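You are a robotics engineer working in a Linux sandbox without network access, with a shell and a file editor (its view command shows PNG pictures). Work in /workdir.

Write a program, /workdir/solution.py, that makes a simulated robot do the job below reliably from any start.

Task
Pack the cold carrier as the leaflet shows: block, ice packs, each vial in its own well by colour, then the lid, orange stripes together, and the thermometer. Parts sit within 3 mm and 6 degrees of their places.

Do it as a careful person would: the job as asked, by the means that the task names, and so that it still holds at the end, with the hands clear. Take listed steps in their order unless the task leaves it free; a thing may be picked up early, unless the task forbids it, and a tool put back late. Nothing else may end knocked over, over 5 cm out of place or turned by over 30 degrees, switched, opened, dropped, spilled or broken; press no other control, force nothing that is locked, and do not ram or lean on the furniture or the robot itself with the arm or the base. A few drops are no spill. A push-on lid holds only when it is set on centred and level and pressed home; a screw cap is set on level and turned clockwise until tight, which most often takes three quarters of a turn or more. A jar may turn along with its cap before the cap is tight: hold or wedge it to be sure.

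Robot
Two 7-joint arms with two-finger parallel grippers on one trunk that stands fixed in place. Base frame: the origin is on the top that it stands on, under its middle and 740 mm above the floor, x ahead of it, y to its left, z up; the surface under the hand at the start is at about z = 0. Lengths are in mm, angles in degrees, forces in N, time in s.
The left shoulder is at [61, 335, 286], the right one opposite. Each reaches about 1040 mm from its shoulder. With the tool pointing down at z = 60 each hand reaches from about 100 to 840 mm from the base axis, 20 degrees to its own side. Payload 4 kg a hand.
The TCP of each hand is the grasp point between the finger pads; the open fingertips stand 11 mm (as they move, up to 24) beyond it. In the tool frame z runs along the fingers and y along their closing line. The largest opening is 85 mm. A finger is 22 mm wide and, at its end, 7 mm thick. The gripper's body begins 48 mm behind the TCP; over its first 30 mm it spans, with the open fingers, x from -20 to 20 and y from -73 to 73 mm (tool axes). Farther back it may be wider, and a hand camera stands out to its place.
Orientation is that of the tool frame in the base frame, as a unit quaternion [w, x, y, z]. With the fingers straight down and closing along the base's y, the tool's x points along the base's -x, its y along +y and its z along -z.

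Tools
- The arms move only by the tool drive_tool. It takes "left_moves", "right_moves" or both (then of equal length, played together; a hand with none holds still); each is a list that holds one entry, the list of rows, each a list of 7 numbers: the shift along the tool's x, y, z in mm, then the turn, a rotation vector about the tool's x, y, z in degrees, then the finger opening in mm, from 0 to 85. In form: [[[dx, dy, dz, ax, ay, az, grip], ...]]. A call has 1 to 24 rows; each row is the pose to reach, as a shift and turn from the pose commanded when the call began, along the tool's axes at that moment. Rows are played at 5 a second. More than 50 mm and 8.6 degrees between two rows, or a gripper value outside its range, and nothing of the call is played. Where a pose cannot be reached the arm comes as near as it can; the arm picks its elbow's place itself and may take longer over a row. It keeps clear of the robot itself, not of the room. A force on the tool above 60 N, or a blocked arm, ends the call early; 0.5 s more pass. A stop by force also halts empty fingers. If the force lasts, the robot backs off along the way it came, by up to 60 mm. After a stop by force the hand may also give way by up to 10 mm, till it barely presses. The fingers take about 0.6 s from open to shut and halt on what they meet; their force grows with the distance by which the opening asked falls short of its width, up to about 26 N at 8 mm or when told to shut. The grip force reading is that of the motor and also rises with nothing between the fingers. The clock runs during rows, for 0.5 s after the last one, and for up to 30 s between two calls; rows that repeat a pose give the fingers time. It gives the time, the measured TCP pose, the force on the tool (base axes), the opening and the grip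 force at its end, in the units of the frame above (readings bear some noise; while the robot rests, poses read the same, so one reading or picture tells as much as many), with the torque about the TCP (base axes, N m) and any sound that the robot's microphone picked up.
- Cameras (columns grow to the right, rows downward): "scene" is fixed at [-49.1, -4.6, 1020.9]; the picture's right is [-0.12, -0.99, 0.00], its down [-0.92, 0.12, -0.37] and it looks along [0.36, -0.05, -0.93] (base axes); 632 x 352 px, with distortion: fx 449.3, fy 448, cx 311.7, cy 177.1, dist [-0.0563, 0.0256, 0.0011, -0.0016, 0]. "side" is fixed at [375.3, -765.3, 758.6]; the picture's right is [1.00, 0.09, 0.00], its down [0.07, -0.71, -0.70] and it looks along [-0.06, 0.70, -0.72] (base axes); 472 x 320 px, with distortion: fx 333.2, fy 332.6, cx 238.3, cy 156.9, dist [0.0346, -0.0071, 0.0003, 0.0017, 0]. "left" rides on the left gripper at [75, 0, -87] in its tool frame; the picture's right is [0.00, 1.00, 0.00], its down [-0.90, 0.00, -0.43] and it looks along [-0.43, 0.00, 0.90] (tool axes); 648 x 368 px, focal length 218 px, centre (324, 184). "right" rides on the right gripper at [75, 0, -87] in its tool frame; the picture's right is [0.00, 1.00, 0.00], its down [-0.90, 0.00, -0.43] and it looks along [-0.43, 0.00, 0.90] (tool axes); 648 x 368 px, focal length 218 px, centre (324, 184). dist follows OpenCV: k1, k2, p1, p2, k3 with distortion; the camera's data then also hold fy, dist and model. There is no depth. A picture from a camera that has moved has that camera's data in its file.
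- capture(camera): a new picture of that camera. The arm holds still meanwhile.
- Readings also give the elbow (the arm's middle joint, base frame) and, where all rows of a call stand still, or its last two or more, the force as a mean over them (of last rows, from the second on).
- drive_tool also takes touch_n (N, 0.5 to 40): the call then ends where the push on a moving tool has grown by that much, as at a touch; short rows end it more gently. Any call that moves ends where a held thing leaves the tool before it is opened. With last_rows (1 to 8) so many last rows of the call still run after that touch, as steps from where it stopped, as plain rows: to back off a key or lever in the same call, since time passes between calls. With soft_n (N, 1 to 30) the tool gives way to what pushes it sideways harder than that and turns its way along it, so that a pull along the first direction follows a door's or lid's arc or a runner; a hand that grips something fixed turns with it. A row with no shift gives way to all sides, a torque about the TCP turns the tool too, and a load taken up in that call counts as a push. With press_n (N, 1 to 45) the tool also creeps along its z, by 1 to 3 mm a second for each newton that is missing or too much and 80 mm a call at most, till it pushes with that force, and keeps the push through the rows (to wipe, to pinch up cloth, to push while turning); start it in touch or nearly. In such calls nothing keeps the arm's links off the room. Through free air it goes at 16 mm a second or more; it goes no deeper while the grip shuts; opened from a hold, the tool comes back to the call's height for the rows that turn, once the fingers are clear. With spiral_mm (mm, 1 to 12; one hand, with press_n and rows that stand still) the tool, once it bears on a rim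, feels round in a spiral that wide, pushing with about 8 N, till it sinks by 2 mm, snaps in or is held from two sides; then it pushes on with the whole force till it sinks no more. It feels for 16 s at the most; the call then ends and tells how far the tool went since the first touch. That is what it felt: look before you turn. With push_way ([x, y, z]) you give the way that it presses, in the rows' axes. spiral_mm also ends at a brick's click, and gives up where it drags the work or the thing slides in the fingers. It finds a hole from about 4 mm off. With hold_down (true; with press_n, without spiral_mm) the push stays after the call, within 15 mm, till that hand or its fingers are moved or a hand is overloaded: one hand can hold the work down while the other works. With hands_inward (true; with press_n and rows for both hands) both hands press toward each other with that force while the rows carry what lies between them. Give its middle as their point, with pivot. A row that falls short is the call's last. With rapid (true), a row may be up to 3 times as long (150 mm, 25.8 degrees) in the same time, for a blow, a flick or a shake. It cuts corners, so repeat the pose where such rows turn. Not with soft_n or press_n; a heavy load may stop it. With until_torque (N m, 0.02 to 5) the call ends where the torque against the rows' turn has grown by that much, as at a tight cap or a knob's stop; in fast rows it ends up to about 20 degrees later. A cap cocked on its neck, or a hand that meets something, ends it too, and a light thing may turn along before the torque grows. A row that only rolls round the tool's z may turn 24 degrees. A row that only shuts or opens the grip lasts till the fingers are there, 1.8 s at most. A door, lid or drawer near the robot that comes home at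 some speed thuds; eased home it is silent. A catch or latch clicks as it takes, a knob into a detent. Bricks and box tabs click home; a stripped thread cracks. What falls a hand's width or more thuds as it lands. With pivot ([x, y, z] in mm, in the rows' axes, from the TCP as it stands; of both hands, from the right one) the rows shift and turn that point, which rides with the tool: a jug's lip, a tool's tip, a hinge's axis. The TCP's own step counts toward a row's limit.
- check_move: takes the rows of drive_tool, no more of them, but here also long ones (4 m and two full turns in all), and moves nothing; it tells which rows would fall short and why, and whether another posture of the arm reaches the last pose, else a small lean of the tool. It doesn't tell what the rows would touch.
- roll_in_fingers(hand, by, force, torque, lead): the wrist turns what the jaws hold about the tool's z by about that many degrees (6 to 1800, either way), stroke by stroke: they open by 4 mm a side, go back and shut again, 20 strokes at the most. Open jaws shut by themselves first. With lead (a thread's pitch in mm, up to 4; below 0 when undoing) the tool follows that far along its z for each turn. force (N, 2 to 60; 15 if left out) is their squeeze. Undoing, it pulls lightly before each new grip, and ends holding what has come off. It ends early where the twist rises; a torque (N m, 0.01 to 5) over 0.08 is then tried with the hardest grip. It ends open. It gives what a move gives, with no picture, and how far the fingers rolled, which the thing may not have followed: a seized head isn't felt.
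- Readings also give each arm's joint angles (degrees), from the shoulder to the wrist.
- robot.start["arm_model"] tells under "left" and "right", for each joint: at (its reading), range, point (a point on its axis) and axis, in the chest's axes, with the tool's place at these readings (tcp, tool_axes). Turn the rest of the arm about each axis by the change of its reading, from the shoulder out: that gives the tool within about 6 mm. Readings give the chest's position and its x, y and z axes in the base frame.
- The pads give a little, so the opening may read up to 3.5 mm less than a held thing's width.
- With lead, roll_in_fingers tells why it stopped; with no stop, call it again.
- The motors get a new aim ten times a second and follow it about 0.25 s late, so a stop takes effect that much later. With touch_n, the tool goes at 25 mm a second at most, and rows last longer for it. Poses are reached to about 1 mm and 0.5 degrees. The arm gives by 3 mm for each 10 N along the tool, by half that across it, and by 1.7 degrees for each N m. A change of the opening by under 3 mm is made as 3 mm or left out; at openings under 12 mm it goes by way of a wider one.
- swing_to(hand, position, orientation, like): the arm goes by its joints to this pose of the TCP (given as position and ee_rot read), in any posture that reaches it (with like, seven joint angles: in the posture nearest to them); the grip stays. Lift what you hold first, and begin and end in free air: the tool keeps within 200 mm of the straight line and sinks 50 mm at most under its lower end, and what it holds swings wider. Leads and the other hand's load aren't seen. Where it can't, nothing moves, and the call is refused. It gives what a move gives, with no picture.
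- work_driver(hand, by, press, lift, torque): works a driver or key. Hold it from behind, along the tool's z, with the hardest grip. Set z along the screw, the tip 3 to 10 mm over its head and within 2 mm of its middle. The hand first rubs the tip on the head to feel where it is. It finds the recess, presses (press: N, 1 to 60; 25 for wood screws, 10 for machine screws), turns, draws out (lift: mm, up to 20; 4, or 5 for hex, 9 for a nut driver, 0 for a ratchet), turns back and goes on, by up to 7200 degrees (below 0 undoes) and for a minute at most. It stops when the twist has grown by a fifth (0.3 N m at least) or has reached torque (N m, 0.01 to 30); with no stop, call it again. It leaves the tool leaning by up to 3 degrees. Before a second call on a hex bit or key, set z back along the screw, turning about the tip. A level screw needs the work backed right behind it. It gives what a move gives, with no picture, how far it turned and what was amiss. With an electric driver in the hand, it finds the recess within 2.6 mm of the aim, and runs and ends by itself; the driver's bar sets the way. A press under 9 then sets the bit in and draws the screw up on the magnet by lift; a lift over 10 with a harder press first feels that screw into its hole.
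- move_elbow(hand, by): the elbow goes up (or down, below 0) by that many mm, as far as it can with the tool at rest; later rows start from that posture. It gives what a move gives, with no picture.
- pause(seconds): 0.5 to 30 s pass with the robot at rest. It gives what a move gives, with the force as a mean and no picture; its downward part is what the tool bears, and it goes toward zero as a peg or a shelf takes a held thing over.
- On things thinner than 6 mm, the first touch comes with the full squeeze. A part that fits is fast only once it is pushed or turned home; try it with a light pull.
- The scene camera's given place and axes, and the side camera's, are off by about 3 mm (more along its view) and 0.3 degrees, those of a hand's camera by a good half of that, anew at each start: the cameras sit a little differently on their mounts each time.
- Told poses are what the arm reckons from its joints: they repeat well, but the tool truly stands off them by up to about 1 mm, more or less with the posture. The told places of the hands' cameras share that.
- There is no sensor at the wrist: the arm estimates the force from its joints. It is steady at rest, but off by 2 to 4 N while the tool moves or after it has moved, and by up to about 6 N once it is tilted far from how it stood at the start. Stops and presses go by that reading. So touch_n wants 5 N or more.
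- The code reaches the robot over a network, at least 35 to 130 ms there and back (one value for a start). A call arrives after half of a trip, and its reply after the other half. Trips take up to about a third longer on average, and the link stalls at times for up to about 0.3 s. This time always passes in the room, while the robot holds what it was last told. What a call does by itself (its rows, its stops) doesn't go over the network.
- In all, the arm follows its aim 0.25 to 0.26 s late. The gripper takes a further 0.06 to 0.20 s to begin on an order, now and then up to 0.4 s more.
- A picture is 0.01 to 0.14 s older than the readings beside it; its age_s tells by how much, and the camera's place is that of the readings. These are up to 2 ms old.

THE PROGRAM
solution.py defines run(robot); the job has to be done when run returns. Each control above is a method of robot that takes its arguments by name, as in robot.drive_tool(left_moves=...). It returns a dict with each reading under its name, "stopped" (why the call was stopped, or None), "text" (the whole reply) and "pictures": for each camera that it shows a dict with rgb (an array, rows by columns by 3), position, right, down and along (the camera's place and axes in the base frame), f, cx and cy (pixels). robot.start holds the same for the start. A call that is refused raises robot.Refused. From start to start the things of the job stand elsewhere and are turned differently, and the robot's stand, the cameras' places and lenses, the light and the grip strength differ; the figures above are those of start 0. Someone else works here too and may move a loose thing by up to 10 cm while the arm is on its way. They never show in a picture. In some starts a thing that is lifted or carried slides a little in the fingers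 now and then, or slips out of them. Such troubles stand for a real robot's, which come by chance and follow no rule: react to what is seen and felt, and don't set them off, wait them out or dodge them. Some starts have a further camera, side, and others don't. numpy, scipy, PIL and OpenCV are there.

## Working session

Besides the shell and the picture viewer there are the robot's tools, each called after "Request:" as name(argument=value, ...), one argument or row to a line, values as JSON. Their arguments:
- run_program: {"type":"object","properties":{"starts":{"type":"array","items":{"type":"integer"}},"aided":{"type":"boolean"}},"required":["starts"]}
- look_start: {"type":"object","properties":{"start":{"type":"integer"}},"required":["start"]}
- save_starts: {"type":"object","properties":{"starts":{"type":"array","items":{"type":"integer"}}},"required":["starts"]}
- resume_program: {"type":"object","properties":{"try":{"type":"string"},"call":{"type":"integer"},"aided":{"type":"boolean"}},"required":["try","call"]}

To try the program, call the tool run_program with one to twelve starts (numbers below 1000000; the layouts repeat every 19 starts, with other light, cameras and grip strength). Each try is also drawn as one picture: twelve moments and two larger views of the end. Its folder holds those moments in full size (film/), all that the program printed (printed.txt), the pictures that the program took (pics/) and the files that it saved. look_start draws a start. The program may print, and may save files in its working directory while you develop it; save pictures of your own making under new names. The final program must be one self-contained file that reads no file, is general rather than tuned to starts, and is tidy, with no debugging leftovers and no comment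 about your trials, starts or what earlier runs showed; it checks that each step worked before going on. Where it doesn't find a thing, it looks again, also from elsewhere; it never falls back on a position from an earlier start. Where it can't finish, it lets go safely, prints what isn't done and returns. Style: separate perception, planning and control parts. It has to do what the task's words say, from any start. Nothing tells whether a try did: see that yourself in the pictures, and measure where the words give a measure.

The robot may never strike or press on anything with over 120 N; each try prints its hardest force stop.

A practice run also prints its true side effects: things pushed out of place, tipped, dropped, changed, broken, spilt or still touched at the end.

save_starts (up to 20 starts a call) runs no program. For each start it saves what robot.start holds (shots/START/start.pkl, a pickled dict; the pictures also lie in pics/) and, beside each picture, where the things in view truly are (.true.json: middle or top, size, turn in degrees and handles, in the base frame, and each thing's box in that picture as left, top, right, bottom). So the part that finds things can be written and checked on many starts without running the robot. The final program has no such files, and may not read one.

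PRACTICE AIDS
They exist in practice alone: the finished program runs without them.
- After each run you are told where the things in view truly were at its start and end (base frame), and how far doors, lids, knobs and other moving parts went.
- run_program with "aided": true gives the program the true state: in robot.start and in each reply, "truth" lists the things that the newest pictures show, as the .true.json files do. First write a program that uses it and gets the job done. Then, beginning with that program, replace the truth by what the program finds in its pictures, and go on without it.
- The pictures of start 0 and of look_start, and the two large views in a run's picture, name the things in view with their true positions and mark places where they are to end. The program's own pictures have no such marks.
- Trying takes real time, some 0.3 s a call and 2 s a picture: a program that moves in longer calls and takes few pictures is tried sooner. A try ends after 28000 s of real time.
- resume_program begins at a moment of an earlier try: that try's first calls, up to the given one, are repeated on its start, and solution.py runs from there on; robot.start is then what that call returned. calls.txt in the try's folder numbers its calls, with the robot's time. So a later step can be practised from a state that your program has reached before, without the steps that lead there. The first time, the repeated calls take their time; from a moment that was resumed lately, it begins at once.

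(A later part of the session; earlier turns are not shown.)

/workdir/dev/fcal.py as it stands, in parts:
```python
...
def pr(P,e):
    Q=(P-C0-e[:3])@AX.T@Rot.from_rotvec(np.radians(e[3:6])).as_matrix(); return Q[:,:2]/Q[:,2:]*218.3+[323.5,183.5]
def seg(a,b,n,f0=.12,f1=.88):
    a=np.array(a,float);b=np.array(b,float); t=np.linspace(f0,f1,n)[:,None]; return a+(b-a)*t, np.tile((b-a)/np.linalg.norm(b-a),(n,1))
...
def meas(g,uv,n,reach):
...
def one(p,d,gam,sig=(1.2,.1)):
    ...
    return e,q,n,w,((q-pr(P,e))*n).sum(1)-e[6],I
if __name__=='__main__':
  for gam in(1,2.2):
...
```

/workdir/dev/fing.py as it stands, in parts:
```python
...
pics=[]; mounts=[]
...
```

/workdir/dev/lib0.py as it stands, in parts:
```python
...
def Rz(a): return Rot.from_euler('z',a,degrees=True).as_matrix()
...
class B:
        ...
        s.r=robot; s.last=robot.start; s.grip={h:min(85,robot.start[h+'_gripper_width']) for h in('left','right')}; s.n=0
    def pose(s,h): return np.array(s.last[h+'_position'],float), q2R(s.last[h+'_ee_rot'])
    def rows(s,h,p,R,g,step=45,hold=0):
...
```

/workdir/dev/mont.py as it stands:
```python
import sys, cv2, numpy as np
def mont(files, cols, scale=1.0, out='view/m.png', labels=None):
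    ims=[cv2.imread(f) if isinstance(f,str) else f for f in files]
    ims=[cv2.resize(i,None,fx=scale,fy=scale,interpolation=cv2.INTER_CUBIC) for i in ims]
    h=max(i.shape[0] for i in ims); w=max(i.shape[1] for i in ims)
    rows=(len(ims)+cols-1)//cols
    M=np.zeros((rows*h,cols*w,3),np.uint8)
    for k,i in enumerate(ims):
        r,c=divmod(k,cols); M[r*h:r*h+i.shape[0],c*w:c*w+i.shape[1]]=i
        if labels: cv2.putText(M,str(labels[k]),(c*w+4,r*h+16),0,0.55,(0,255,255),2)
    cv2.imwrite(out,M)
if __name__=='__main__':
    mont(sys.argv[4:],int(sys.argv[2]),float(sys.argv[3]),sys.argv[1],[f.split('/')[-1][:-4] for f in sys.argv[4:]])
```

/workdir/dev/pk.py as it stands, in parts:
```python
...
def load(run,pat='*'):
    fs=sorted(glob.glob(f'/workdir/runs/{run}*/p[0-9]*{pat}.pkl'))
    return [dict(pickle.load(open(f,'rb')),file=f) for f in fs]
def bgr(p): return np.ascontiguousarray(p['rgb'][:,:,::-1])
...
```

View /workdir/view/a.png

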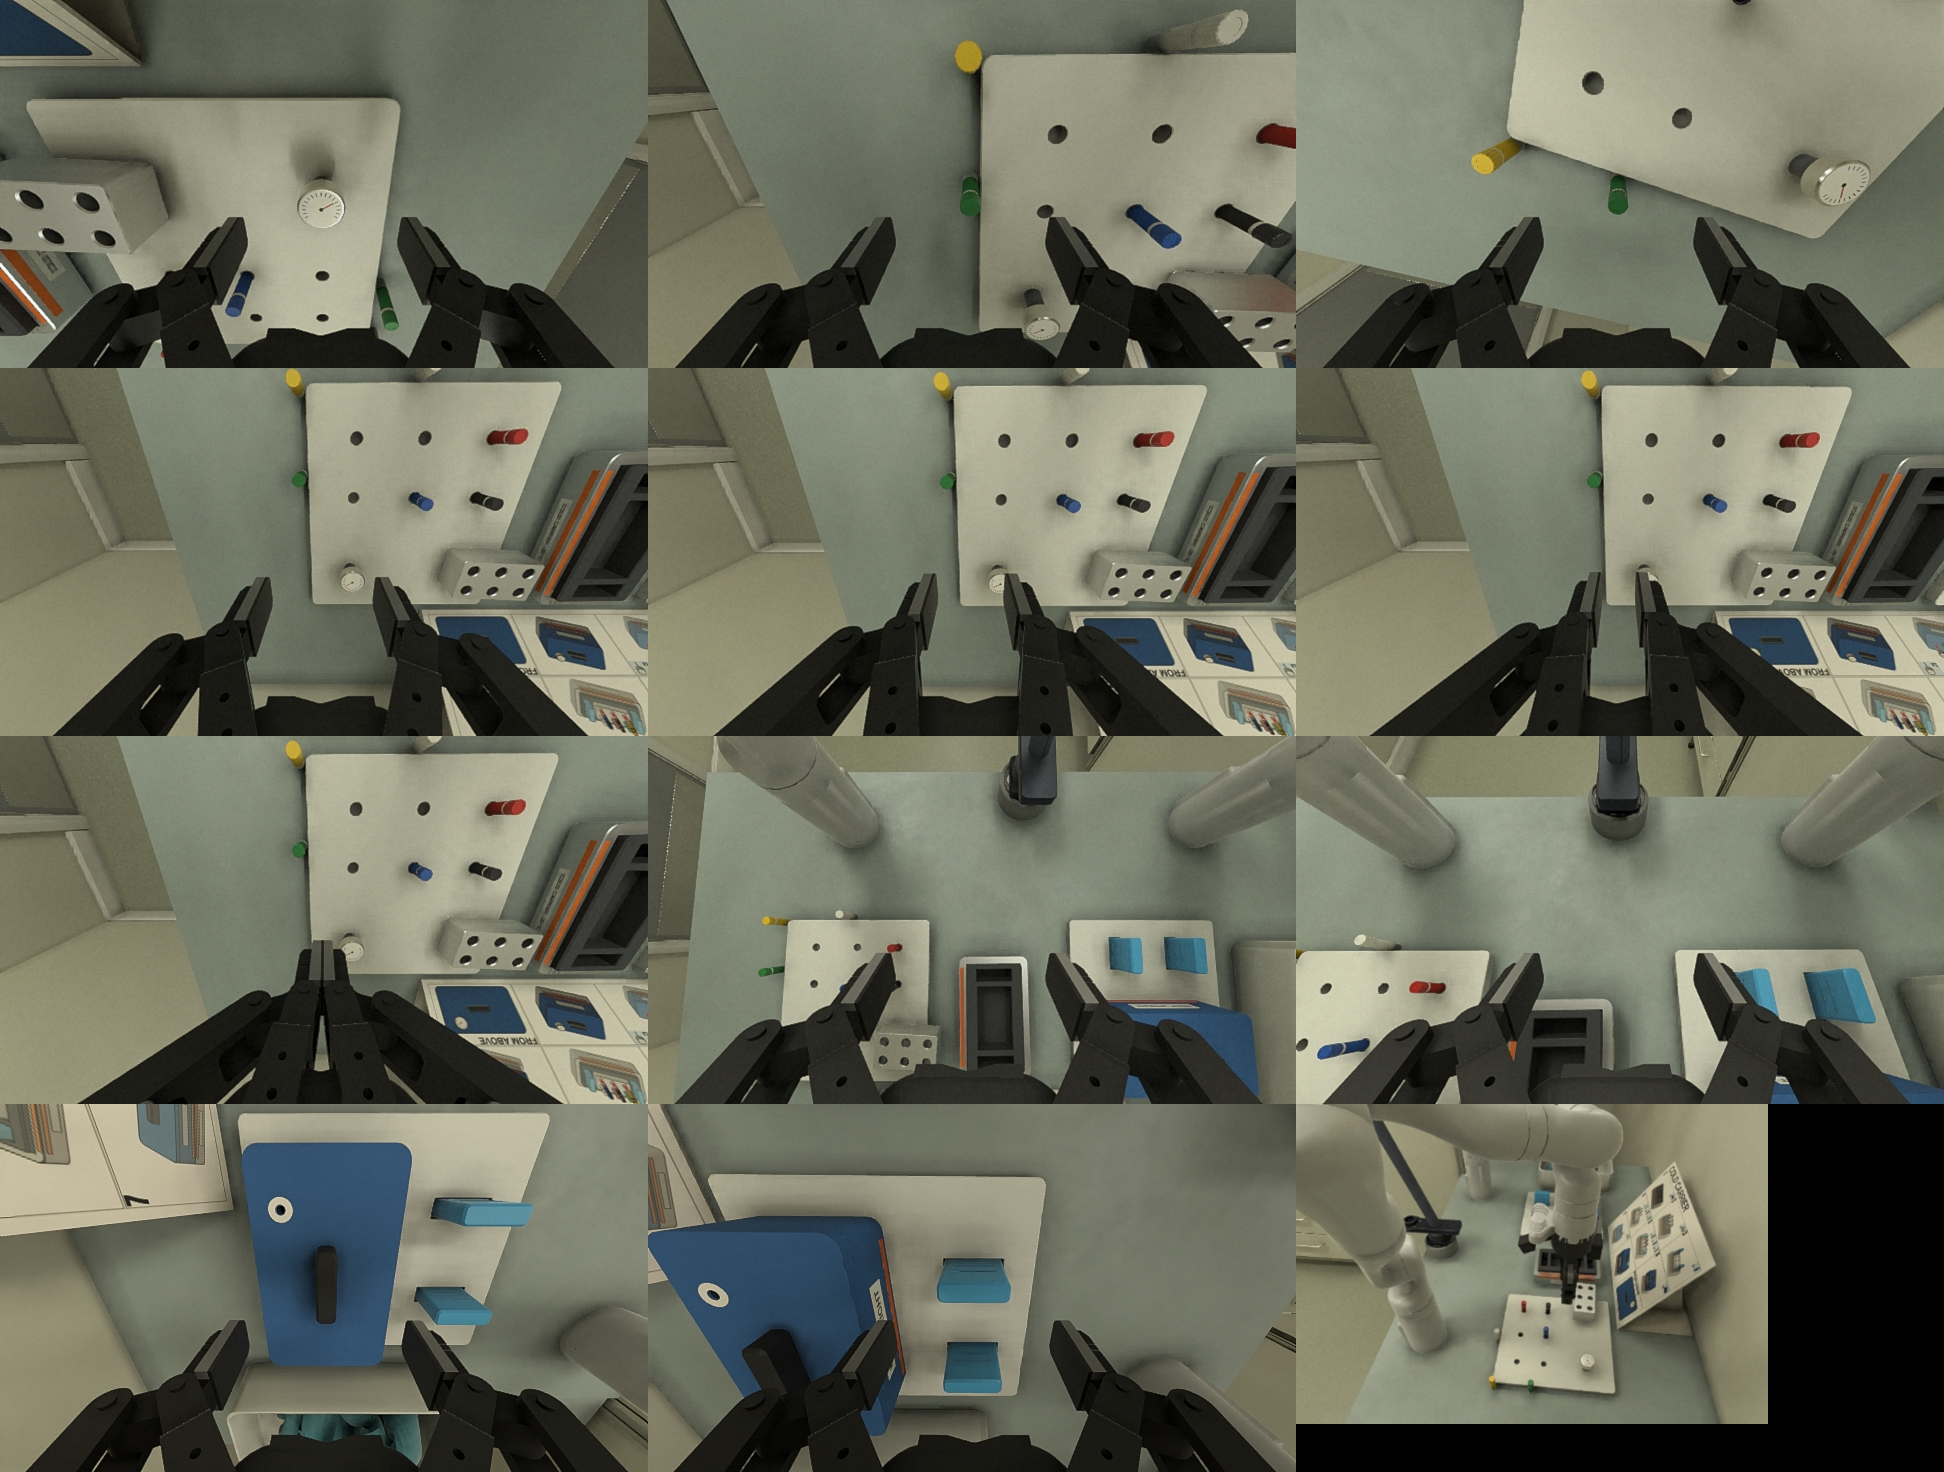

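```bash
cd /workdir
cat > dev/fcal3.py <<'E'
import fcal
from fcal import *
def model(d):
    zt,yb,yc,yd,zr=d; P=[];T=[];S=[];I=[]
    for s in(1,-1):
        L=[(seg([7,s*yb,zt],[-7,s*yb,zt],10,0,1),1),(seg([-11,s*yb,4],[-11,s*yb,-23],14,0,1),1),(seg([11,s*yc,4],[11,s*yc,-23],14,0,1),-1),(seg([11,s*yd,-8],[11,s*yd,-23],8,0,1),1),(seg([11,s*46,zr],[11,s*48.5,zr],4,0,1),-1)]
        for k,((p,t),pol) in enumerate(L): P.append(p);T.append(t);S+= [pol*s]*len(p); I+=[k]*len(p)
    return np.vstack(P),np.vstack(T),np.array(S),np.array(I)
fcal.model=model
if __name__=='__main__':
    d=np.array([11,42.6,44,49.5,-27.5])
    for it in range(4):
        R=[one(p,d,1) for p in pics]; E=np.array([r[0] for r in R]); m=E.mean(0)
        f=lambda d:np.concatenate([w*(((q-pr(model(d)[0],e-m))*n).sum(1)-(e-m)[6]) for e,q,n,w,_,_ in R])/.15
        d=least_squares(f,d,loss='soft_l1').x
        res=np.array([r[4] for r in R]); I=R[0][5]
        print(d.round(2),E.mean(0).round(2),E.std(0).round(2),[round(float(np.median(res[:,I==k])),2) for k in range(5)],[round(float(np.median(abs(res[:,I==k]))),2) for k in range(5)])
    P=load('006')
    for sl in (P[:14],P[20:26]):
        E=np.array([one(p,d,1)[0] for p in sl]); print(np.median(E,0).round(2),E.std(0).round(2))
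E
cd dev; python3 fcal3.py
cat > ba.py <<'E'
from fcal3 import *
from lib0 import Rz
def loop(pts,z,step=3,inset=2.5,pol=1):
    P=[];T=[]
    for a,b in zip(pts,pts[1:]+pts[:1]):
        a=np.array([*a,z],float);b=np.array([*b,z],float);L=np.linalg.norm(b-a)
        n=max(2,int(round(L/step/4))*4); p,t=seg(a,b,n,inset/L,1-inset/L);P.append(p);T.append(t)
    P=np.vstack(P); return P,np.vstack(T),np.full(len(P),pol)
def box(cx,hx,hy,z,pol,inset=2.5,n=(24,12)):
    c=[(cx-hx,-hy),(cx+hx,-hy),(cx+hx,hy),(cx-hx,hy)];P=[];T=[]
    for k in range(4):
        a=np.array([*c[k],z],float);b=np.array([*c[(k+1)%4],z],float);L=np.linalg.norm(b-a)
        p,t=seg(a,b,n[k%2],inset/L,1-inset/L);P.append(p);T.append(t)
    P=np.vstack(P); return P,np.vstack(T),np.full(len(P),pol)
def circ(c,r,pol,n=20):
    a=np.arange(n)*2*np.pi/n
    return np.array(c)+r*np.c_[np.cos(a),np.sin(a),0*a],np.c_[-np.sin(a),np.cos(a),0*a],np.full(n,pol)
def cat(L): return [np.concatenate([l[i] for l in L]) for i in range(3)]+[np.concatenate([[k]*len(l[0]) for k,l in enumerate(L)])]
def cam(p,e):
    A=np.array([p['right'],p['down'],p['along']]); u,_,v=np.linalg.svd(A); A=u@v
    return p['position']+A.T@(AX@e[:3]), Rot.from_rotvec(np.radians(e[3:6])).as_matrix().T@A
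def proj(P,c,A): Q=(P-c)@A.T; return Q[:,:2]/Q[:,2:]*218.3+[323.5,183.5]
def ba(pics,model,x0,pose0,e0,sig_e=(.05,.03),sig_v=(.3,.03),show=None,reaches=(5,3,2,2)):
    k=len(x0); x=np.r_[x0,pose0,e0[:6],np.zeros(6*len(pics))]
    G=[p['rgb'].astype(float)@[.3,.59,.11]/255 for p in pics]
    def uvs(x,i,dt=0):
        P,T,S,I=model(x[:k]); W=(P+dt*T)@Rz(x[k+2]).T+[x[k],x[k+1],0]
        c,A=cam(pics[i],x[k+3:k+9]); v=x[k+9+6*i:k+15+6*i]
        return proj(W,c+v[:3],A@Rot.from_rotvec(np.radians(v[3:])).as_matrix().T)
    for reach in reaches:
        M=[]; S,I=model(x[:k])[2:]
        for i in range(len(pics)):
            uv=uvs(x,i); t=uvs(x,i,.1)-uv; t/=np.linalg.norm(t,axis=1)[:,None]; n=np.c_[-t[:,1],t[:,0]]*S[:,None]
            off,st,_=meas(G[i],uv,n,reach); ok=(uv[:,1]<215)|(abs(uv[:,0]-324)<70)&(uv[:,1]<320); ok&=(uv[:,1]>4)&(uv[:,0]>4)&(uv[:,0]<644)&(abs(off)<reach)
            M.append((uv+off[:,None]*n,n,ok*np.clip(st/.02,0,1)*(st>.004)))
        res=lambda x:[w*((q-uvs(x,i))*n).sum(1) for i,(q,n,w) in enumerate(M)]
        f=lambda x:np.r_[np.concatenate(res(x))/.25,(x[:k]-x0)/10,(x[k+3:k+6]-e0[:3])/sig_e[0],(x[k+6:k+9]-e0[3:6])/sig_e[1],(x[k+9:].reshape(-1,6)/np.repeat(sig_v,3)).ravel()]
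        x=least_squares(f,x,loss='cauchy' if reach<3 else 'soft_l1',max_nfev=12).x
    np.set_printoptions(suppress=True,linewidth=160)
    print('dims',x[:k].round(2),'pose',x[k:k+3].round(2),'e',x[k+3:k+9].round(2)); print(x[k+9:].reshape(-1,6).round(2))
    r=np.array(res(x)); W=np.array([m[2] for m in M]); print([round(float(np.median(abs(r[:,I==j][W[:,I==j]>0]))),2) for j in np.unique(I) if (W[:,I==j]>0).any()])
    if show:
        ims=[]
        for i,p in enumerate(pics):
            uv=uvs(x,i); x0_,y0_=np.maximum(uv.min(0).astype(int)-10,0); x1,y1=uv.max(0).astype(int)+10
            s=show; im=cv2.resize(((bgr(p)[y0_:y1,x0_:x1]/255.)**.6*255).astype('u1'),None,fx=s,fy=s,interpolation=cv2.INTER_CUBIC)
            for u in uv: cv2.circle(im,(int((u[0]+.5-x0_)*s),int((u[1]+.5-y0_)*s)),1,(0,0,255),-1)
            ims.append(im)
        mont(ims,3,1,'/workdir/view/a.png')
    return x
if __name__=='__main__':
    P=load('006'); d=np.array([10.9,42.6,44,49.5,-27.5])
E
```

```text
[ 11.47  42.87  44.25  49.5  -26.17] [-0.92  0.08 -0.94  0.39  0.01 -0.   -0.08] [1.26 0.84 1.77 0.14 0.09 0.11 0.11] [-0.33, -0.06, 0.02, 0.74, 0.83] [0.34, 0.08, 0.06, 0.74, 0.83]
[ 11.45  42.87  44.25  49.5  -26.13] [-0.03  0.13 -0.05  0.02 -0.    0.01 -0.  ] [1.25 0.85 1.8  0.08 0.1  0.11 0.1 ] [-0.01, -0.0, 0.0, 0.01, 0.02] [0.07, 0.05, 0.04, 0.04, 0.05]
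[ 11.45  42.87  44.25  49.5  -26.13] [ 0.01  0.13  0.   -0.01 -0.    0.01 -0.  ] [1.25 0.85 1.8  0.08 0.1  0.11 0.1 ] [0.01, -0.01, 0.0, 0.0, -0.0] [0.07, 0.05, 0.04, 0.04, 0.05]
[ 11.45  42.87  44.25  49.5  -26.13] [ 0.01  0.13  0.01 -0.01 -0.    0.01 -0.  ] [1.25 0.85 1.8  0.08 0.1  0.11 0.1 ] [0.01, -0.01, 0.0, 0.0, -0.0] [0.07, 0.05, 0.04, 0.04, 0.05]
[ 0.52  0.98 -0.72  0.04 -0.05  0.05  0.03] [0.04 0.09 0.03 0.03 0.04 0.01 0.01]
[-0.93 -0.57  1.18 -0.03 -0.12 -0.03  0.07] [0.05 0.05 0.04 0.04 0.02 0.01 0.01]
```

```bash
cd /workdir/dev; cat > ba1.py <<'E'
from ba import *
P=load('006'); eR=np.array([0.52,0.98,-0.72,0.04,-0.05,0.05]); eL=np.array([-0.93,-0.57,1.18,-0.03,-0.12,-0.03])
def base(d):
    px,py,sc,sx,sy,lx,ly,z=d
    return cat([box(0,px,py,z,-1),box(sc,sx,sy,z,-1,n=(4,12)),box(-sc,sx,sy,z,-1,n=(4,12))])
print('base fixed e'); ba(P[:6],base,np.array([49.7,27.7,68,9.7,28.7,85,45,52]),[408,-63,1],eR,show=2)
print('base free e'); ba(P[:6],base,np.array([49.7,27.7,68,9.7,28.7,85,45,52]),[408,-63,1],eR,sig_e=(2,.2),sig_v=(.15,.02))
def block(d):
    px,py,r,z,hx,hy=d
    return cat([circ([i*px,j*py,z],r,-1) for i in(-1,0,1) for j in(-1,1)])
print('block'); ba(P[6:9]+load('003')[12:15],block,np.array([34,14,7.5,58,49,27]),[458,-204,87],eR)
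def lid(d):
    hx,hy,z,px,py,r,r2,z2=d
    return cat([box(0,hx,hy,z,-1,inset=14),circ([px,py,z2],r,1),circ([px,py,z2],r2,-1)])
print('lid'); ba(P[20:23]+load('003')[18:19],lid,np.array([98,58,86,56,34,9.5,3.5,86.5]),[447,208,-90],eL)
def ice(d):
    hx,hy,z=d
    return cat([box(0,hx,hy,z,1,inset=5,n=(4,12))])
print('ice'); ba(P[23:26],ice,np.array([8,27,70]),[307,158,-90],eL,reaches=(3,2))
def th(d):
    r,z=d
    return cat([circ([0,0,z],r,1,32)])
print('thermo'); ba(P[9:12],th,np.array([14.5,52]),[462,-383,0],eR,reaches=(3,2))
E
python3 ba1.py
```

```text
base fixed e
dims [49.61 24.13 68.54  9.48 25.69 85.   45.   50.26] pose [410.07 -62.74   0.76] e [ 0.52  0.97 -0.72  0.04 -0.06  0.05]
[[ 0.   -0.24 -1.46 -0.01  0.   -0.  ]
 [-1.03 -0.08 -2.93 -0.    0.    0.  ]
 [ 0.02 -1.76 -6.69 -0.   -0.62 -0.  ]
 [ 0.14  0.39  0.07  0.01 -0.   -0.  ]
 [-0.05  1.34  0.16  0.    0.   -0.  ]
 [-0.01  0.06  0.04  0.    0.    0.  ]]
[0.18, 0.13, 0.07]
base free e
dims [50.03 24.26 68.89  9.63 26.22 85.   45.   51.35] pose [410.33 -62.95   0.63] e [ 0.75  1.9  -2.68  0.09 -0.44 -0.01]
[[ 0.01 -0.05 -0.94 -0.    0.   -0.  ]
 [-0.21 -0.01 -1.46  0.    0.01 -0.  ]
 [-4.32 -1.9  -5.02 -0.   -2.07  0.  ]
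 [ 0.12 -0.07  0.01 -0.   -0.    0.  ]
 [-0.04  0.31  0.1   0.01  0.    0.  ]
 [-0.01  0.05  0.02  0.   -0.    0.  ]]
[0.17, 0.13, 0.09]
block
dims [33.9  13.99  6.32 59.33 49.   27.  ] pose [ 458.86 -204.05   87.09] e [ 0.52  0.98 -0.72  0.03 -0.05  0.05]
[[ 0.11 -0.46 -0.04 -0.01 -0.    0.  ]
 [-0.21  0.11 -0.03  0.    0.   -0.04]
 [ 0.01 -0.34  6.33 -0.   -0.    0.01]
 [-0.09 -0.02  0.11 -0.   -0.    0.17]
 [-0.03  0.03 -1.17  0.    0.   -0.  ]
 [ 0.45  0.13  0.02  0.   -0.   -0.01]]
[0.19, 0.43, 0.42, 0.3, 0.24, 0.28]
lid
dims [97.14 58.4  87.25 56.87 34.87  7.35  5.34 88.26] pose [445.64 208.22 -90.01] e [-0.93 -0.57  1.18 -0.04 -0.11 -0.03]
[[ 0.02  0.01 -2.23 -0.   -0.    0.37]
 [ 0.62 -0.06  0.94  0.    0.   -0.01]
 [-0.09 -1.22 -0.01 -0.01 -0.    0.  ]
 [-0.06  0.15 -2.11  0.   -0.    0.01]]
[0.1, 0.12, 0.08]
ice
dims [ 8.9  27.96 67.97] pose [305.94 157.7  -89.97] e [-0.93 -0.57  1.18 -0.03 -0.12 -0.03]
[[ 0.   -0.   -0.12 -0.   -0.   -0.  ]
 [ 0.06  0.07  0.31  0.   -0.   -0.  ]
 [-0.06 -0.07 -0.04 -0.    0.    0.  ]]
[0.1]
thermo
dims [15.15 52.01] pose [ 461.52 -382.47   -0.03] e [ 0.52  0.98 -0.72  0.04 -0.05  0.05]
[[ 0.03  0.84  0.88  0.02  0.    1.27]
 [ 0.05 -0.09 -1.37 -0.03  0.   -0.  ]
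 [-0.04 -0.27 -0.14 -0.    0.   -0.  ]]
[0.2]
```

View /workdir/view/a.png

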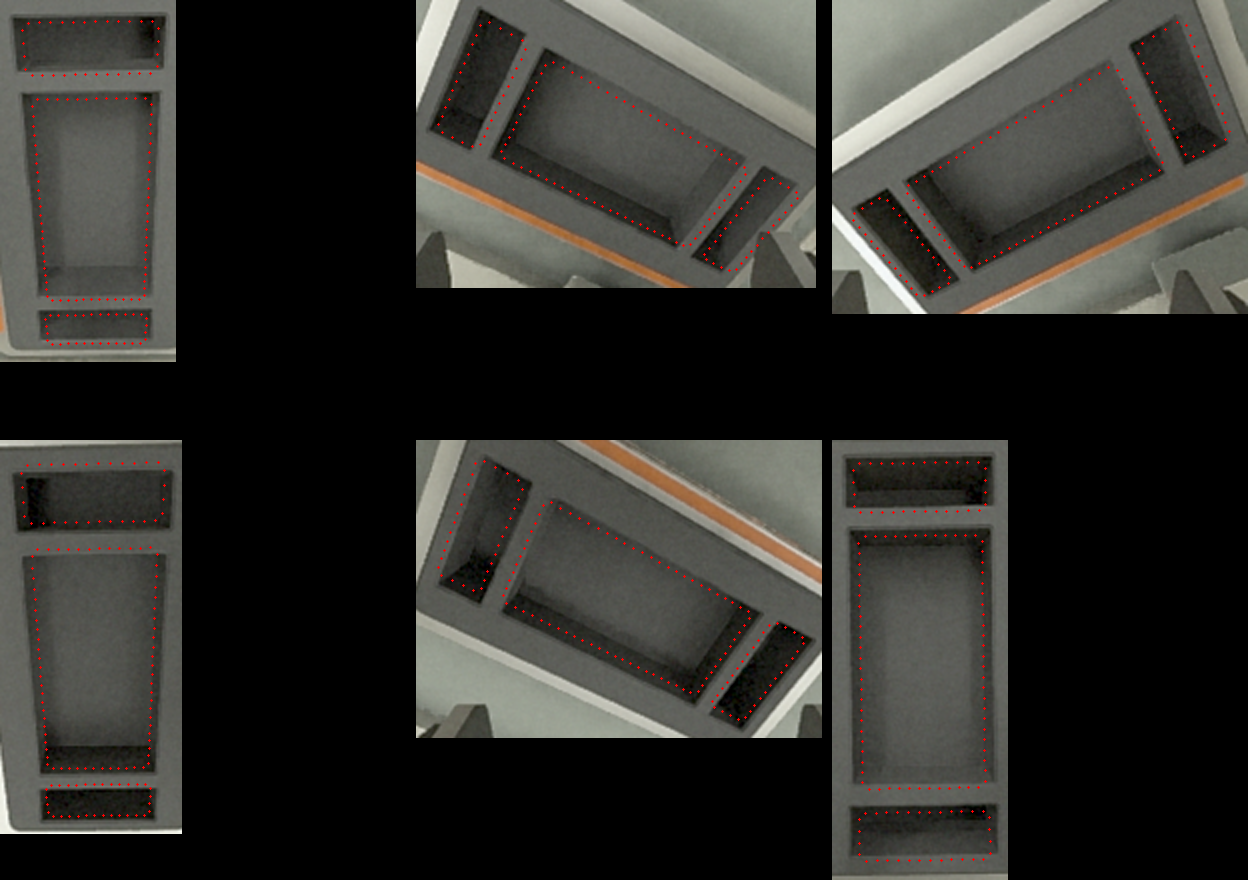

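```bash
cd /workdir/dev; python3 - <<'E'
s=open('ba.py').read()
s=s.replace("n=np.c_[-t[:,1],t[:,0]]*S[:,None]\n            off","n=-np.c_[-t[:,1],t[:,0]]*S[:,None]\n            off")
s=s.replace("np.concatenate(res(x))/.25,","rob(np.concatenate(res(x))/.25,reach),").replace("loss='cauchy' if reach<3 else 'soft_l1',","")
s=s.replace("def ba(","def rob(r,reach):\n    return np.sign(r)*np.sqrt(np.log1p(r*r) if reach<3 else 2*(np.sqrt(1+r*r)-1))\ndef ba(")
open('ba.py','w').write(s)
E
python3 ba1.py
```

```text
base fixed e
dims [49.94 27.91 68.19  9.77 28.83 85.   45.   50.78] pose [407.84 -62.98   0.73] e [ 0.52  0.97 -0.72  0.06 -0.06  0.05]
[[-0.16 -0.08  0.15 -0.    0.01 -0.01]
 [-0.03 -0.06 -0.01  0.01 -0.   -0.02]
 [ 0.   -0.06 -0.15 -0.   -0.   -0.01]
 [ 0.09  0.06 -0.07  0.01 -0.    0.  ]
 [ 0.02  0.18 -0.15 -0.   -0.    0.03]
 [ 0.07 -0.05  0.23 -0.    0.    0.  ]]
[0.15, 0.11, 0.12]
base free e
dims [50.29 28.11 68.67  9.84 29.04 85.   45.   50.87] pose [407.9  -62.99   0.67] e [ 0.84  0.94 -2.17  0.13 -0.07  0.11]
[[-0.12 -0.03  0.13 -0.    0.   -0.01]
 [ 0.02 -0.03 -0.    0.   -0.   -0.01]
 [ 0.03 -0.07 -0.09 -0.   -0.   -0.  ]
 [ 0.08  0.01 -0.03  0.   -0.    0.  ]
 [-0.04  0.11 -0.09  0.    0.    0.01]
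 [ 0.03 -0.    0.08 -0.   -0.    0.  ]]
[0.16, 0.11, 0.14]
block
dims [34.15 14.04  7.14 57.23 49.   27.  ] pose [ 457.59 -204.21   86.9 ] e [ 0.51  0.98 -0.72  0.02 -0.05  0.05]
[[-0.11 -0.18  0.8  -0.01 -0.01  0.  ]
 [ 0.13 -0.04  0.53 -0.01 -0.01 -0.02]
 [-0.12  0.12 -0.98  0.   -0.01 -0.01]
 [-0.08  0.13  0.57  0.   -0.01  0.  ]
 [ 0.    0.04 -0.44 -0.01 -0.    0.02]
 [ 0.18 -0.07 -0.49 -0.   -0.01 -0.  ]]
[0.38, 0.32, 0.32, 0.29, 0.32, 0.31]
lid
dims [99.27 59.77 82.61 56.29 34.2   9.13  3.54 85.01] pose [445.92 208.07 -90.02] e [-0.93 -0.56  1.18 -0.02 -0.12 -0.03]
[[ 0.06 -0.03 -0.62  0.    0.02  0.  ]
 [-0.38 -0.2   1.38  0.01  0.01  0.  ]
 [ 0.11  0.15 -0.4   0.01  0.    0.  ]
 [ 0.21  0.08 -0.37  0.    0.01 -0.  ]]
[0.11, 0.06, 0.08]
ice
dims [ 7.06 26.08 69.  ] pose [305.86 157.74 -90.11] e [-0.93 -0.57  1.18 -0.03 -0.12 -0.03]
[[ 0.04  0.07 -0.06  0.   -0.   -0.  ]
 [-0.1  -0.03  0.   -0.    0.    0.  ]
 [ 0.06 -0.04  0.05 -0.   -0.   -0.  ]]
[0.09]
thermo
dims [14.67 51.74] pose [ 461.77 -383.3   -13.83] e [ 0.52  0.98 -0.72  0.04 -0.05  0.05]
[[-0.24 -0.02 -0.26 -0.   -0.   -0.  ]
 [ 0.24  0.25  0.45 -0.01 -0.    0.01]
 [ 0.   -0.22 -0.19 -0.01  0.   -0.  ]]
[0.16]
```

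```bash
cd /workdir
cat > dev/lib1.py <<'E'
import numpy as np, cv2, pickle, time
from scipy.spatial.transform import Rotation as Rot
def q2R(q): return Rot.from_quat([q[1],q[2],q[3],q[0]]).as_matrix()
def Rz(a): return Rot.from_euler('z',a,degrees=True).as_matrix()
def Ry(a): return Rot.from_euler('y',a,degrees=True).as_matrix()
def Rx(a): return Rot.from_euler('x',a,degrees=True).as_matrix()
DOWN=np.diag([-1.,1,-1])
CAM=np.array([75.,0,-87]); CAL=np.array([-0.43,0,0.903])
SH={'left':np.array([61,335.]),'right':np.array([61,-335.])}
def ext(w): return np.sqrt(57.15**2-(w/2-5.8)**2)-32.8
def split(R):
    z=R[:,2]; ax=np.cross([0,0,-1.],z); n=np.linalg.norm(ax); sw=ax/n*np.arctan2(n,-z[2]) if n>1e-9 else np.zeros(3)
    M=Rot.from_rotvec(-sw).as_matrix()@R@DOWN; return sw,np.degrees(np.arctan2(M[1,0],M[0,0]))
def az(h,p): d=np.array(p[:2])-SH[h]; return np.degrees(np.arctan2(d[1],d[0]))
class B:
    def __init__(s,robot):
        s.r=robot; s.last=robot.start; s.grip={h:85 for h in SH}; s.n=0; s.aim={h:s.pose(h) for h in SH}; s.truth=robot.start.get('truth')
    def pose(s,h): return np.array(s.last[h+'_position'],float), q2R(s.last[h+'_ee_rot'])
    def go(s,h,p,R=None,g=None,step=45,hold=0,quiet=False,**kw):
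        p=np.array(p,float); p0,R0=s.aim[h]
        if R is None: R=R0
        if g is not None: s.grip[h]=g
        s0,y0=split(R0); s1,y1=split(R)
        j7=s.last[h+'_joint angles'][6]; r0=180+(j7 if h=='right' else -j7)
        r0=r0+(y0-az(h,p0)-r0+180)%360-180
        turn=(y1-az(h,p))%360-r0+az(h,p)-az(h,p0)
        if abs((turn+180)%360-180)<25 and np.linalg.norm(p-p0)<120: turn=(turn+180)%360-180
        n=int(max(1,np.ceil(np.linalg.norm(p-p0)/step),np.ceil((abs(turn)+np.degrees(np.linalg.norm(s1-s0)))/8)))
        path=[(p0+(p-p0)*t,Rot.from_rotvec(s0+(s1-s0)*t).as_matrix()@Rz(y0+turn*t)@DOWN) for t in np.arange(1,n+1)/n]; path+=[path[-1]]*hold
        while path:
            m=20 if abs(turn)>100 else 24
            part,path=path[:m],path[m:]; a,A=s.aim[h]
            rows=[[*map(float,A.T@(q-a)),*map(float,np.degrees(Rot.from_matrix(A.T@Q).as_rotvec())),s.grip[h]] for q,Q in part]
            s.last=s.r.drive_tool(**{h+'_moves':[rows]},**kw); s.aim[h]=part[-1]
            if s.last['stopped']: s.aim[h]=(s.pose(h)[0],s.aim[h][1]); break
        p1,R1=s.pose(h)
        if not quiet: print('go',h[0],np.round(p,1),'err',(p1-p).round(1),np.degrees(Rot.from_matrix(R1@R.T).as_rotvec()).round(1),(s.last['stopped'] or '')[:90],'F',s.last[h+'_ft_force'],'w',s.last[h+'_gripper_width'],s.last[h+'_grasp_force'],'t',s.last['time_s'],[l for l in s.last['text'].split('\n') if 'sound' in l or 'heard' in l or 'fell short' in l] or '')
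        return s.last
    def cap(s,c,name=None):
        r=s.r.capture(camera=c); s.truth=r.get('truth')
        pic=dict(r['pictures'][c]); pic['truth']=r.get('truth'); pic['read']={k:v for k,v in s.last.items() if k not in('pictures','truth','text')}; pic['hand']=c
        pickle.dump(pic,open('p%03d_%s.pkl'%(s.n,name or c),'wb')); s.n+=1
        return pic
E
cat dev/lib1.py > solution.py; cat >> solution.py <<'E'
def run(robot):
    b=B(robot); base=np.array([407.9,-63,0]); by=0.73
    def at(x,y,z): return base+Rz(by)@[x,y,z]
    def pick(h,xy,ztip,yaw,w,name,lift=120):
        R=Rz(yaw)@DOWN
        b.go(h,[*xy,190],R,g=min(85,w+22),quiet=True); b.go(h,[*xy,ztip+ext(w)],R,step=15,hold=1); b.go(h,[*xy,ztip+ext(w)],R,g=0,hold=4)
        b.cap(h,name+'_held0'); b.go(h,[*xy,ztip+ext(w)+lift],R,step=25,hold=2)
    def put(h,p,yaw,w,name,z0,z1):
        R=Rz(yaw)@DOWN
        b.go(h,[*p[:2],b.aim[h][0][2]],R,quiet=True); b.go(h,[*p[:2],z0],R,step=20,hold=1); b.cap(h,name+'_held1')
        r=b.go(h,[*p[:2],z1],R,step=4,touch_n=8); print('   seat TCP z',r[h+'_position'][2])
        b.go(h,b.aim[h][0],R,g=min(85,w+8),hold=3); b.go(h,[*p[:2],b.aim[h][0][2]+60],R,step=20,quiet=True); b.go(h,b.aim[h][0],R,g=85,hold=2,quiet=True); b.cap(h,name+'_done')
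        print('   ',[(t['name'],t['centre'],t['yaw'],t['tilt']) for t in b.truth if 'centre' in t and 'yaw' in t and np.hypot(*(np.array(t['centre'][:2])-p[:2]))<12])
        b.go(h,[*p[:2],200],R,quiet=True)
    b.go('left',[400,330,300],DOWN)
    pick('right',(457.7,-204.2),58-9,87+180,54,'block'); put('right',at(0,0,0),by+180,54,'block',52+33+20.3+8,60)
    b.go('right',[400,-300,250],Rz(180)@DOWN)
    pick('left',(307,158),70-14,180,18,'ice'); put('left',at(-68,0,0),by+90,18,'ice',52+52+24+8,70)
    pick('left',(307,258),70-14,180,18,'ice'); put('left',at(68,0,0),by+90,18,'ice',52+52+24+8,70)
    b.go('left',[400,330,300],Rz(180)@DOWN)
    pick('right',(337,-446),50-13,180,13,'green',130); put('right',at(-34,14,0),by+180,13,'green',64+37+24+8,70)
    pick('right',(362,-233),54-13,180,13,'black',130); put('right',at(0,-14,0),by+180,13,'black',64+37+24+8,70)
    pick('right',(362,-308),54-13,180,13,'blue',130); put('right',at(34,-14,0),by+180,13,'blue',64+37+24+8,70)
    b.go('right',[400,-300,250],Rz(180)@DOWN)
    pick('left',(447,208),110-18,90,14,'lid',110); put('left',at(0,0,0),by+180,14,'lid',85+76+24+8,120)
    b.go('left',[400,330,300],Rz(180)@DOWN)
    pick('right',(462,-383),52-11,180,32,'thermo',140); put('right',at(56,34,0),by+270,32,'thermo',112+37+23+8,125)
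    b.cap('scene')
E
```

```text
(no output)
```

Request:
run_program(
  starts=[0],
  aided=true,
)

```text
start 0: the program ran to its end; ended at 191 s after 119 calls; force stops 0; side effects: none; picture: runs/007_start0/film.png
truly, at the start (base frame, mm): cold carrier base middle [408.0, -63.0, 26.0], turned 1.0 degrees; cold block middle [458.0, -204.0, 37.0], turned 87.0 degrees; cold carrier lid middle [447.0, 208.0, 63.0], turned -90.0 degrees; frozen vial middle [362.0, -233.0, 29.0], turned -90.0 degrees; frozen vial middle [362.0, -308.0, 29.0], turned -90.0 degrees; frozen vial middle [337.0, -446.0, 25.0], turned 2.0 degrees; frozen vial middle [297.0, -233.0, 29.0], turned -90.0 degrees; frozen vial middle [240.0, -323.0, 25.0], turned 106.0 degrees; frozen vial middle [251.0, -446.0, 25.0], turned -2.0 degrees; ice pack middle [307.0, 258.0, 37.0], turned -90.0 degrees; ice pack middle [307.0, 158.0, 37.0], turned -90.0 degrees; dial thermometer middle [462.0, -383.0, 28.0], turned -90.0 degrees; vial board middle [387.0, -308.0, 19.0], turned -90.0 degrees; ice pack board middle [387.0, 208.0, 8.0], turned -90.0 degrees; cold carrier leaflet middle [644.0, -50.0, 133.0], turned -90.0 degrees; teal t-shirt middle [404.0, 480.0, 49.0], its own corners (two of the hem, then the upper outer ends) [[413.0, 387.0, 10.0], [385.0, 490.0, 7.0], [534.0, 399.0, 17.0], [344.0, 412.0, 6.0]], the middle of its top edge [436.0, 589.0, 10.0], 12% lying open
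truly, at the end (base frame, mm): cold carrier base middle [408.0, -63.0, 26.0], turned 1.0 degrees; cold block middle [407.0, -63.0, 45.0], turned 1.0 degrees; cold carrier lid middle [408.0, -64.0, 89.0], turned 1.0 degrees; frozen vial middle [407.0, -77.0, 65.0], turned -90.0 degrees; frozen vial middle [441.0, -76.0, 65.0], turned -89.0 degrees; frozen vial middle [373.0, -49.0, 65.0], turned 4.0 degrees; frozen vial middle [297.0, -233.0, 29.0], turned -90.0 degrees; frozen vial middle [240.0, -323.0, 25.0], turned 106.0 degrees; frozen vial middle [251.0, -446.0, 25.0], turned -2.0 degrees; ice pack middle [303.0, 248.0, 43.0], turned -90.0 degrees; ice pack middle [340.0, -64.0, 49.0], turned -179.0 degrees; dial thermometer middle [463.0, -30.0, 102.0], turned -10.0 degrees; cold carrier leaflet middle [644.0, -50.0, 133.0], turned -90.0 degrees; teal t-shirt middle [404.0, 480.0, 49.0], its own corners (two of the hem, then the upper outer ends) [[413.0, 387.0, 10.0], [385.0, 490.0, 7.0], [534.0, 399.0, 17.0], [344.0, 412.0, 6.0]], the middle of its top edge [436.0, 589.0, 10.0], 12% lying open; ice pack board middle [387.0, 208.0, 8.0], turned -90.0 degrees; laundry basket middle [427.0, 488.0, 43.0], turned 0.0 degrees
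-2.2, 1.8] w 13.1 26.1 t 127.4 
go r [ 362.  -308.   195.3] err [1.5 0.2 0.1] [-0.1  0.3  0.1]  F [0.6, -0.6, 0.7] w 13.1 25.7 t 129.7 
go r [442.1 -76.6 133. ] err [-0.1  0.6 -0.7] [-0.   0.1  0.4]  F [-0.4, -1.8, 1.5] w 13.1 25.5 t 133.0 
go r [442.1 -76.6  70. ] err [-0.4 -0.  31.6] [-0.   0.1  0.3] stopped in row 10 (right hand): the force on the tool changed by as much as was asked; the F [-0.8, -2.0, 2.0] w 13.1 25.3 t 135.7 
   seat TCP z 101.6
go r [441.7 -76.6 101.6] err [0. 0. 0.] [-0.   0.1  0.3]  F [-0.6, -1.9, 1.4] w 20.7 0.1 t 137.2 
    [('frozen vial', [441.0, -76.0, 65.0], -89.0, 0)]
go r [ 400. -300.  250.] err [1.5 0.  0.4] [-0.1  0.2  0.2]  F [-0.3, -1.3, 0.9] w 85.1 0.0 t 143.2 
go l [447.  208.  116.3] err [-0.2 -1.4  0.2] [-0.2 -0.2  0. ]  F [0.5, -0.8, -1.0] w 36.5 0.2 t 147.9 
go l [447.  208.  116.3] err [-0.2 -1.5  0.3] [-0.2 -0.3  0. ]  F [0.8, -1.3, -0.6] w 16.0 25.9 t 149.7 
go l [447.  208.  226.3] err [-0.9 -0.8  1. ] [-0.2 -0.2  0. ]  F [1.2, -1.5, -0.8] w 16.0 25.7 t 151.8 
go l [407.9 -63.  193. ] err [-1.  -1.   1.7] [-0.2 -0.3 -0.3]  F [-0.3, -0.2, -0.3] w 16.0 25.9 t 156.0 
go l [407.9 -63.  120. ] err [-0.6 -1.8 32.8] [-0.2 -0.3 -0.3] stopped in row 14 (left hand): the force on the tool changed by as much as was asked; the  F [-0.5, 0.1, 0.5] w 16.0 26.0 t 159.4 
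   seat TCP z 152.8
go l [407.3 -64.8 152.8] err [0.2 0.8 0. ] [-0.2 -0.3 -0.3]  F [-0.6, -1.2, -0.3] w 22.4 0.0 t 161.0 
    [('cold carrier base', [408.0, -63.0, 26.0], 1.0, 0), ('cold block', [407.0, -63.0, 45.0], 1.0, 0), ('cold carrier lid', [404.0, -70.0, 99.0], 0.0, 6)]
go l [400. 330. 300.] err [ 0.2  1.2 -1.8] [-0.3 -0.3 -0.2]  F [0.4, -1.7, -1.9] w 85.1 0.0 t 168.3 
go r [ 462.  -383.    64.4] err [ 1.3 -1.2  0.4] [-0.1  0.2  0.2]  F [1.3, -0.5, 1.9] w 54.3 0.0 t 173.6 
go r [ 462.  -383.    64.4] err [ 1.2 -0.9  0.3] [-0.1  0.2  0.2]  F [1.4, 0.3, 2.5] w 31.9 26.1 t 175.5 
go r [ 462.  -383.   204.4] err [ 1.8 -0.5  0.9] [-0.1  0.2  0.2]  F [-1.6, -2.0, 0.3] w 31.5 25.6 t 177.8 
go r [463.5 -28.3 180. ] err [ 0.5 -0.5 -0.7] [-0.2  0.2  0.1]  F [-1.1, -0.4, 1.5] w 31.2 26.3 t 182.1 
go r [463.5 -28.3 125. ] err [-0.1 -0.2 16.5] [-0.2  0.2  0.1] stopped in row 12 (right hand): the force on the tool changed by as much as was asked; the F [-1.4, -1.4, 3.1] w 31.2 25.4 t 185.2 
   seat TCP z 141.5
go r [463.4 -28.5 141.5] err [0. 0. 0.] [-0.2  0.2  0.1]  F [-1.0, -1.5, 2.3] w 40.5 0.0 t 186.7 
    [('dial thermometer', [463.0, -30.0, 102.0], -10.0, 0)]
```

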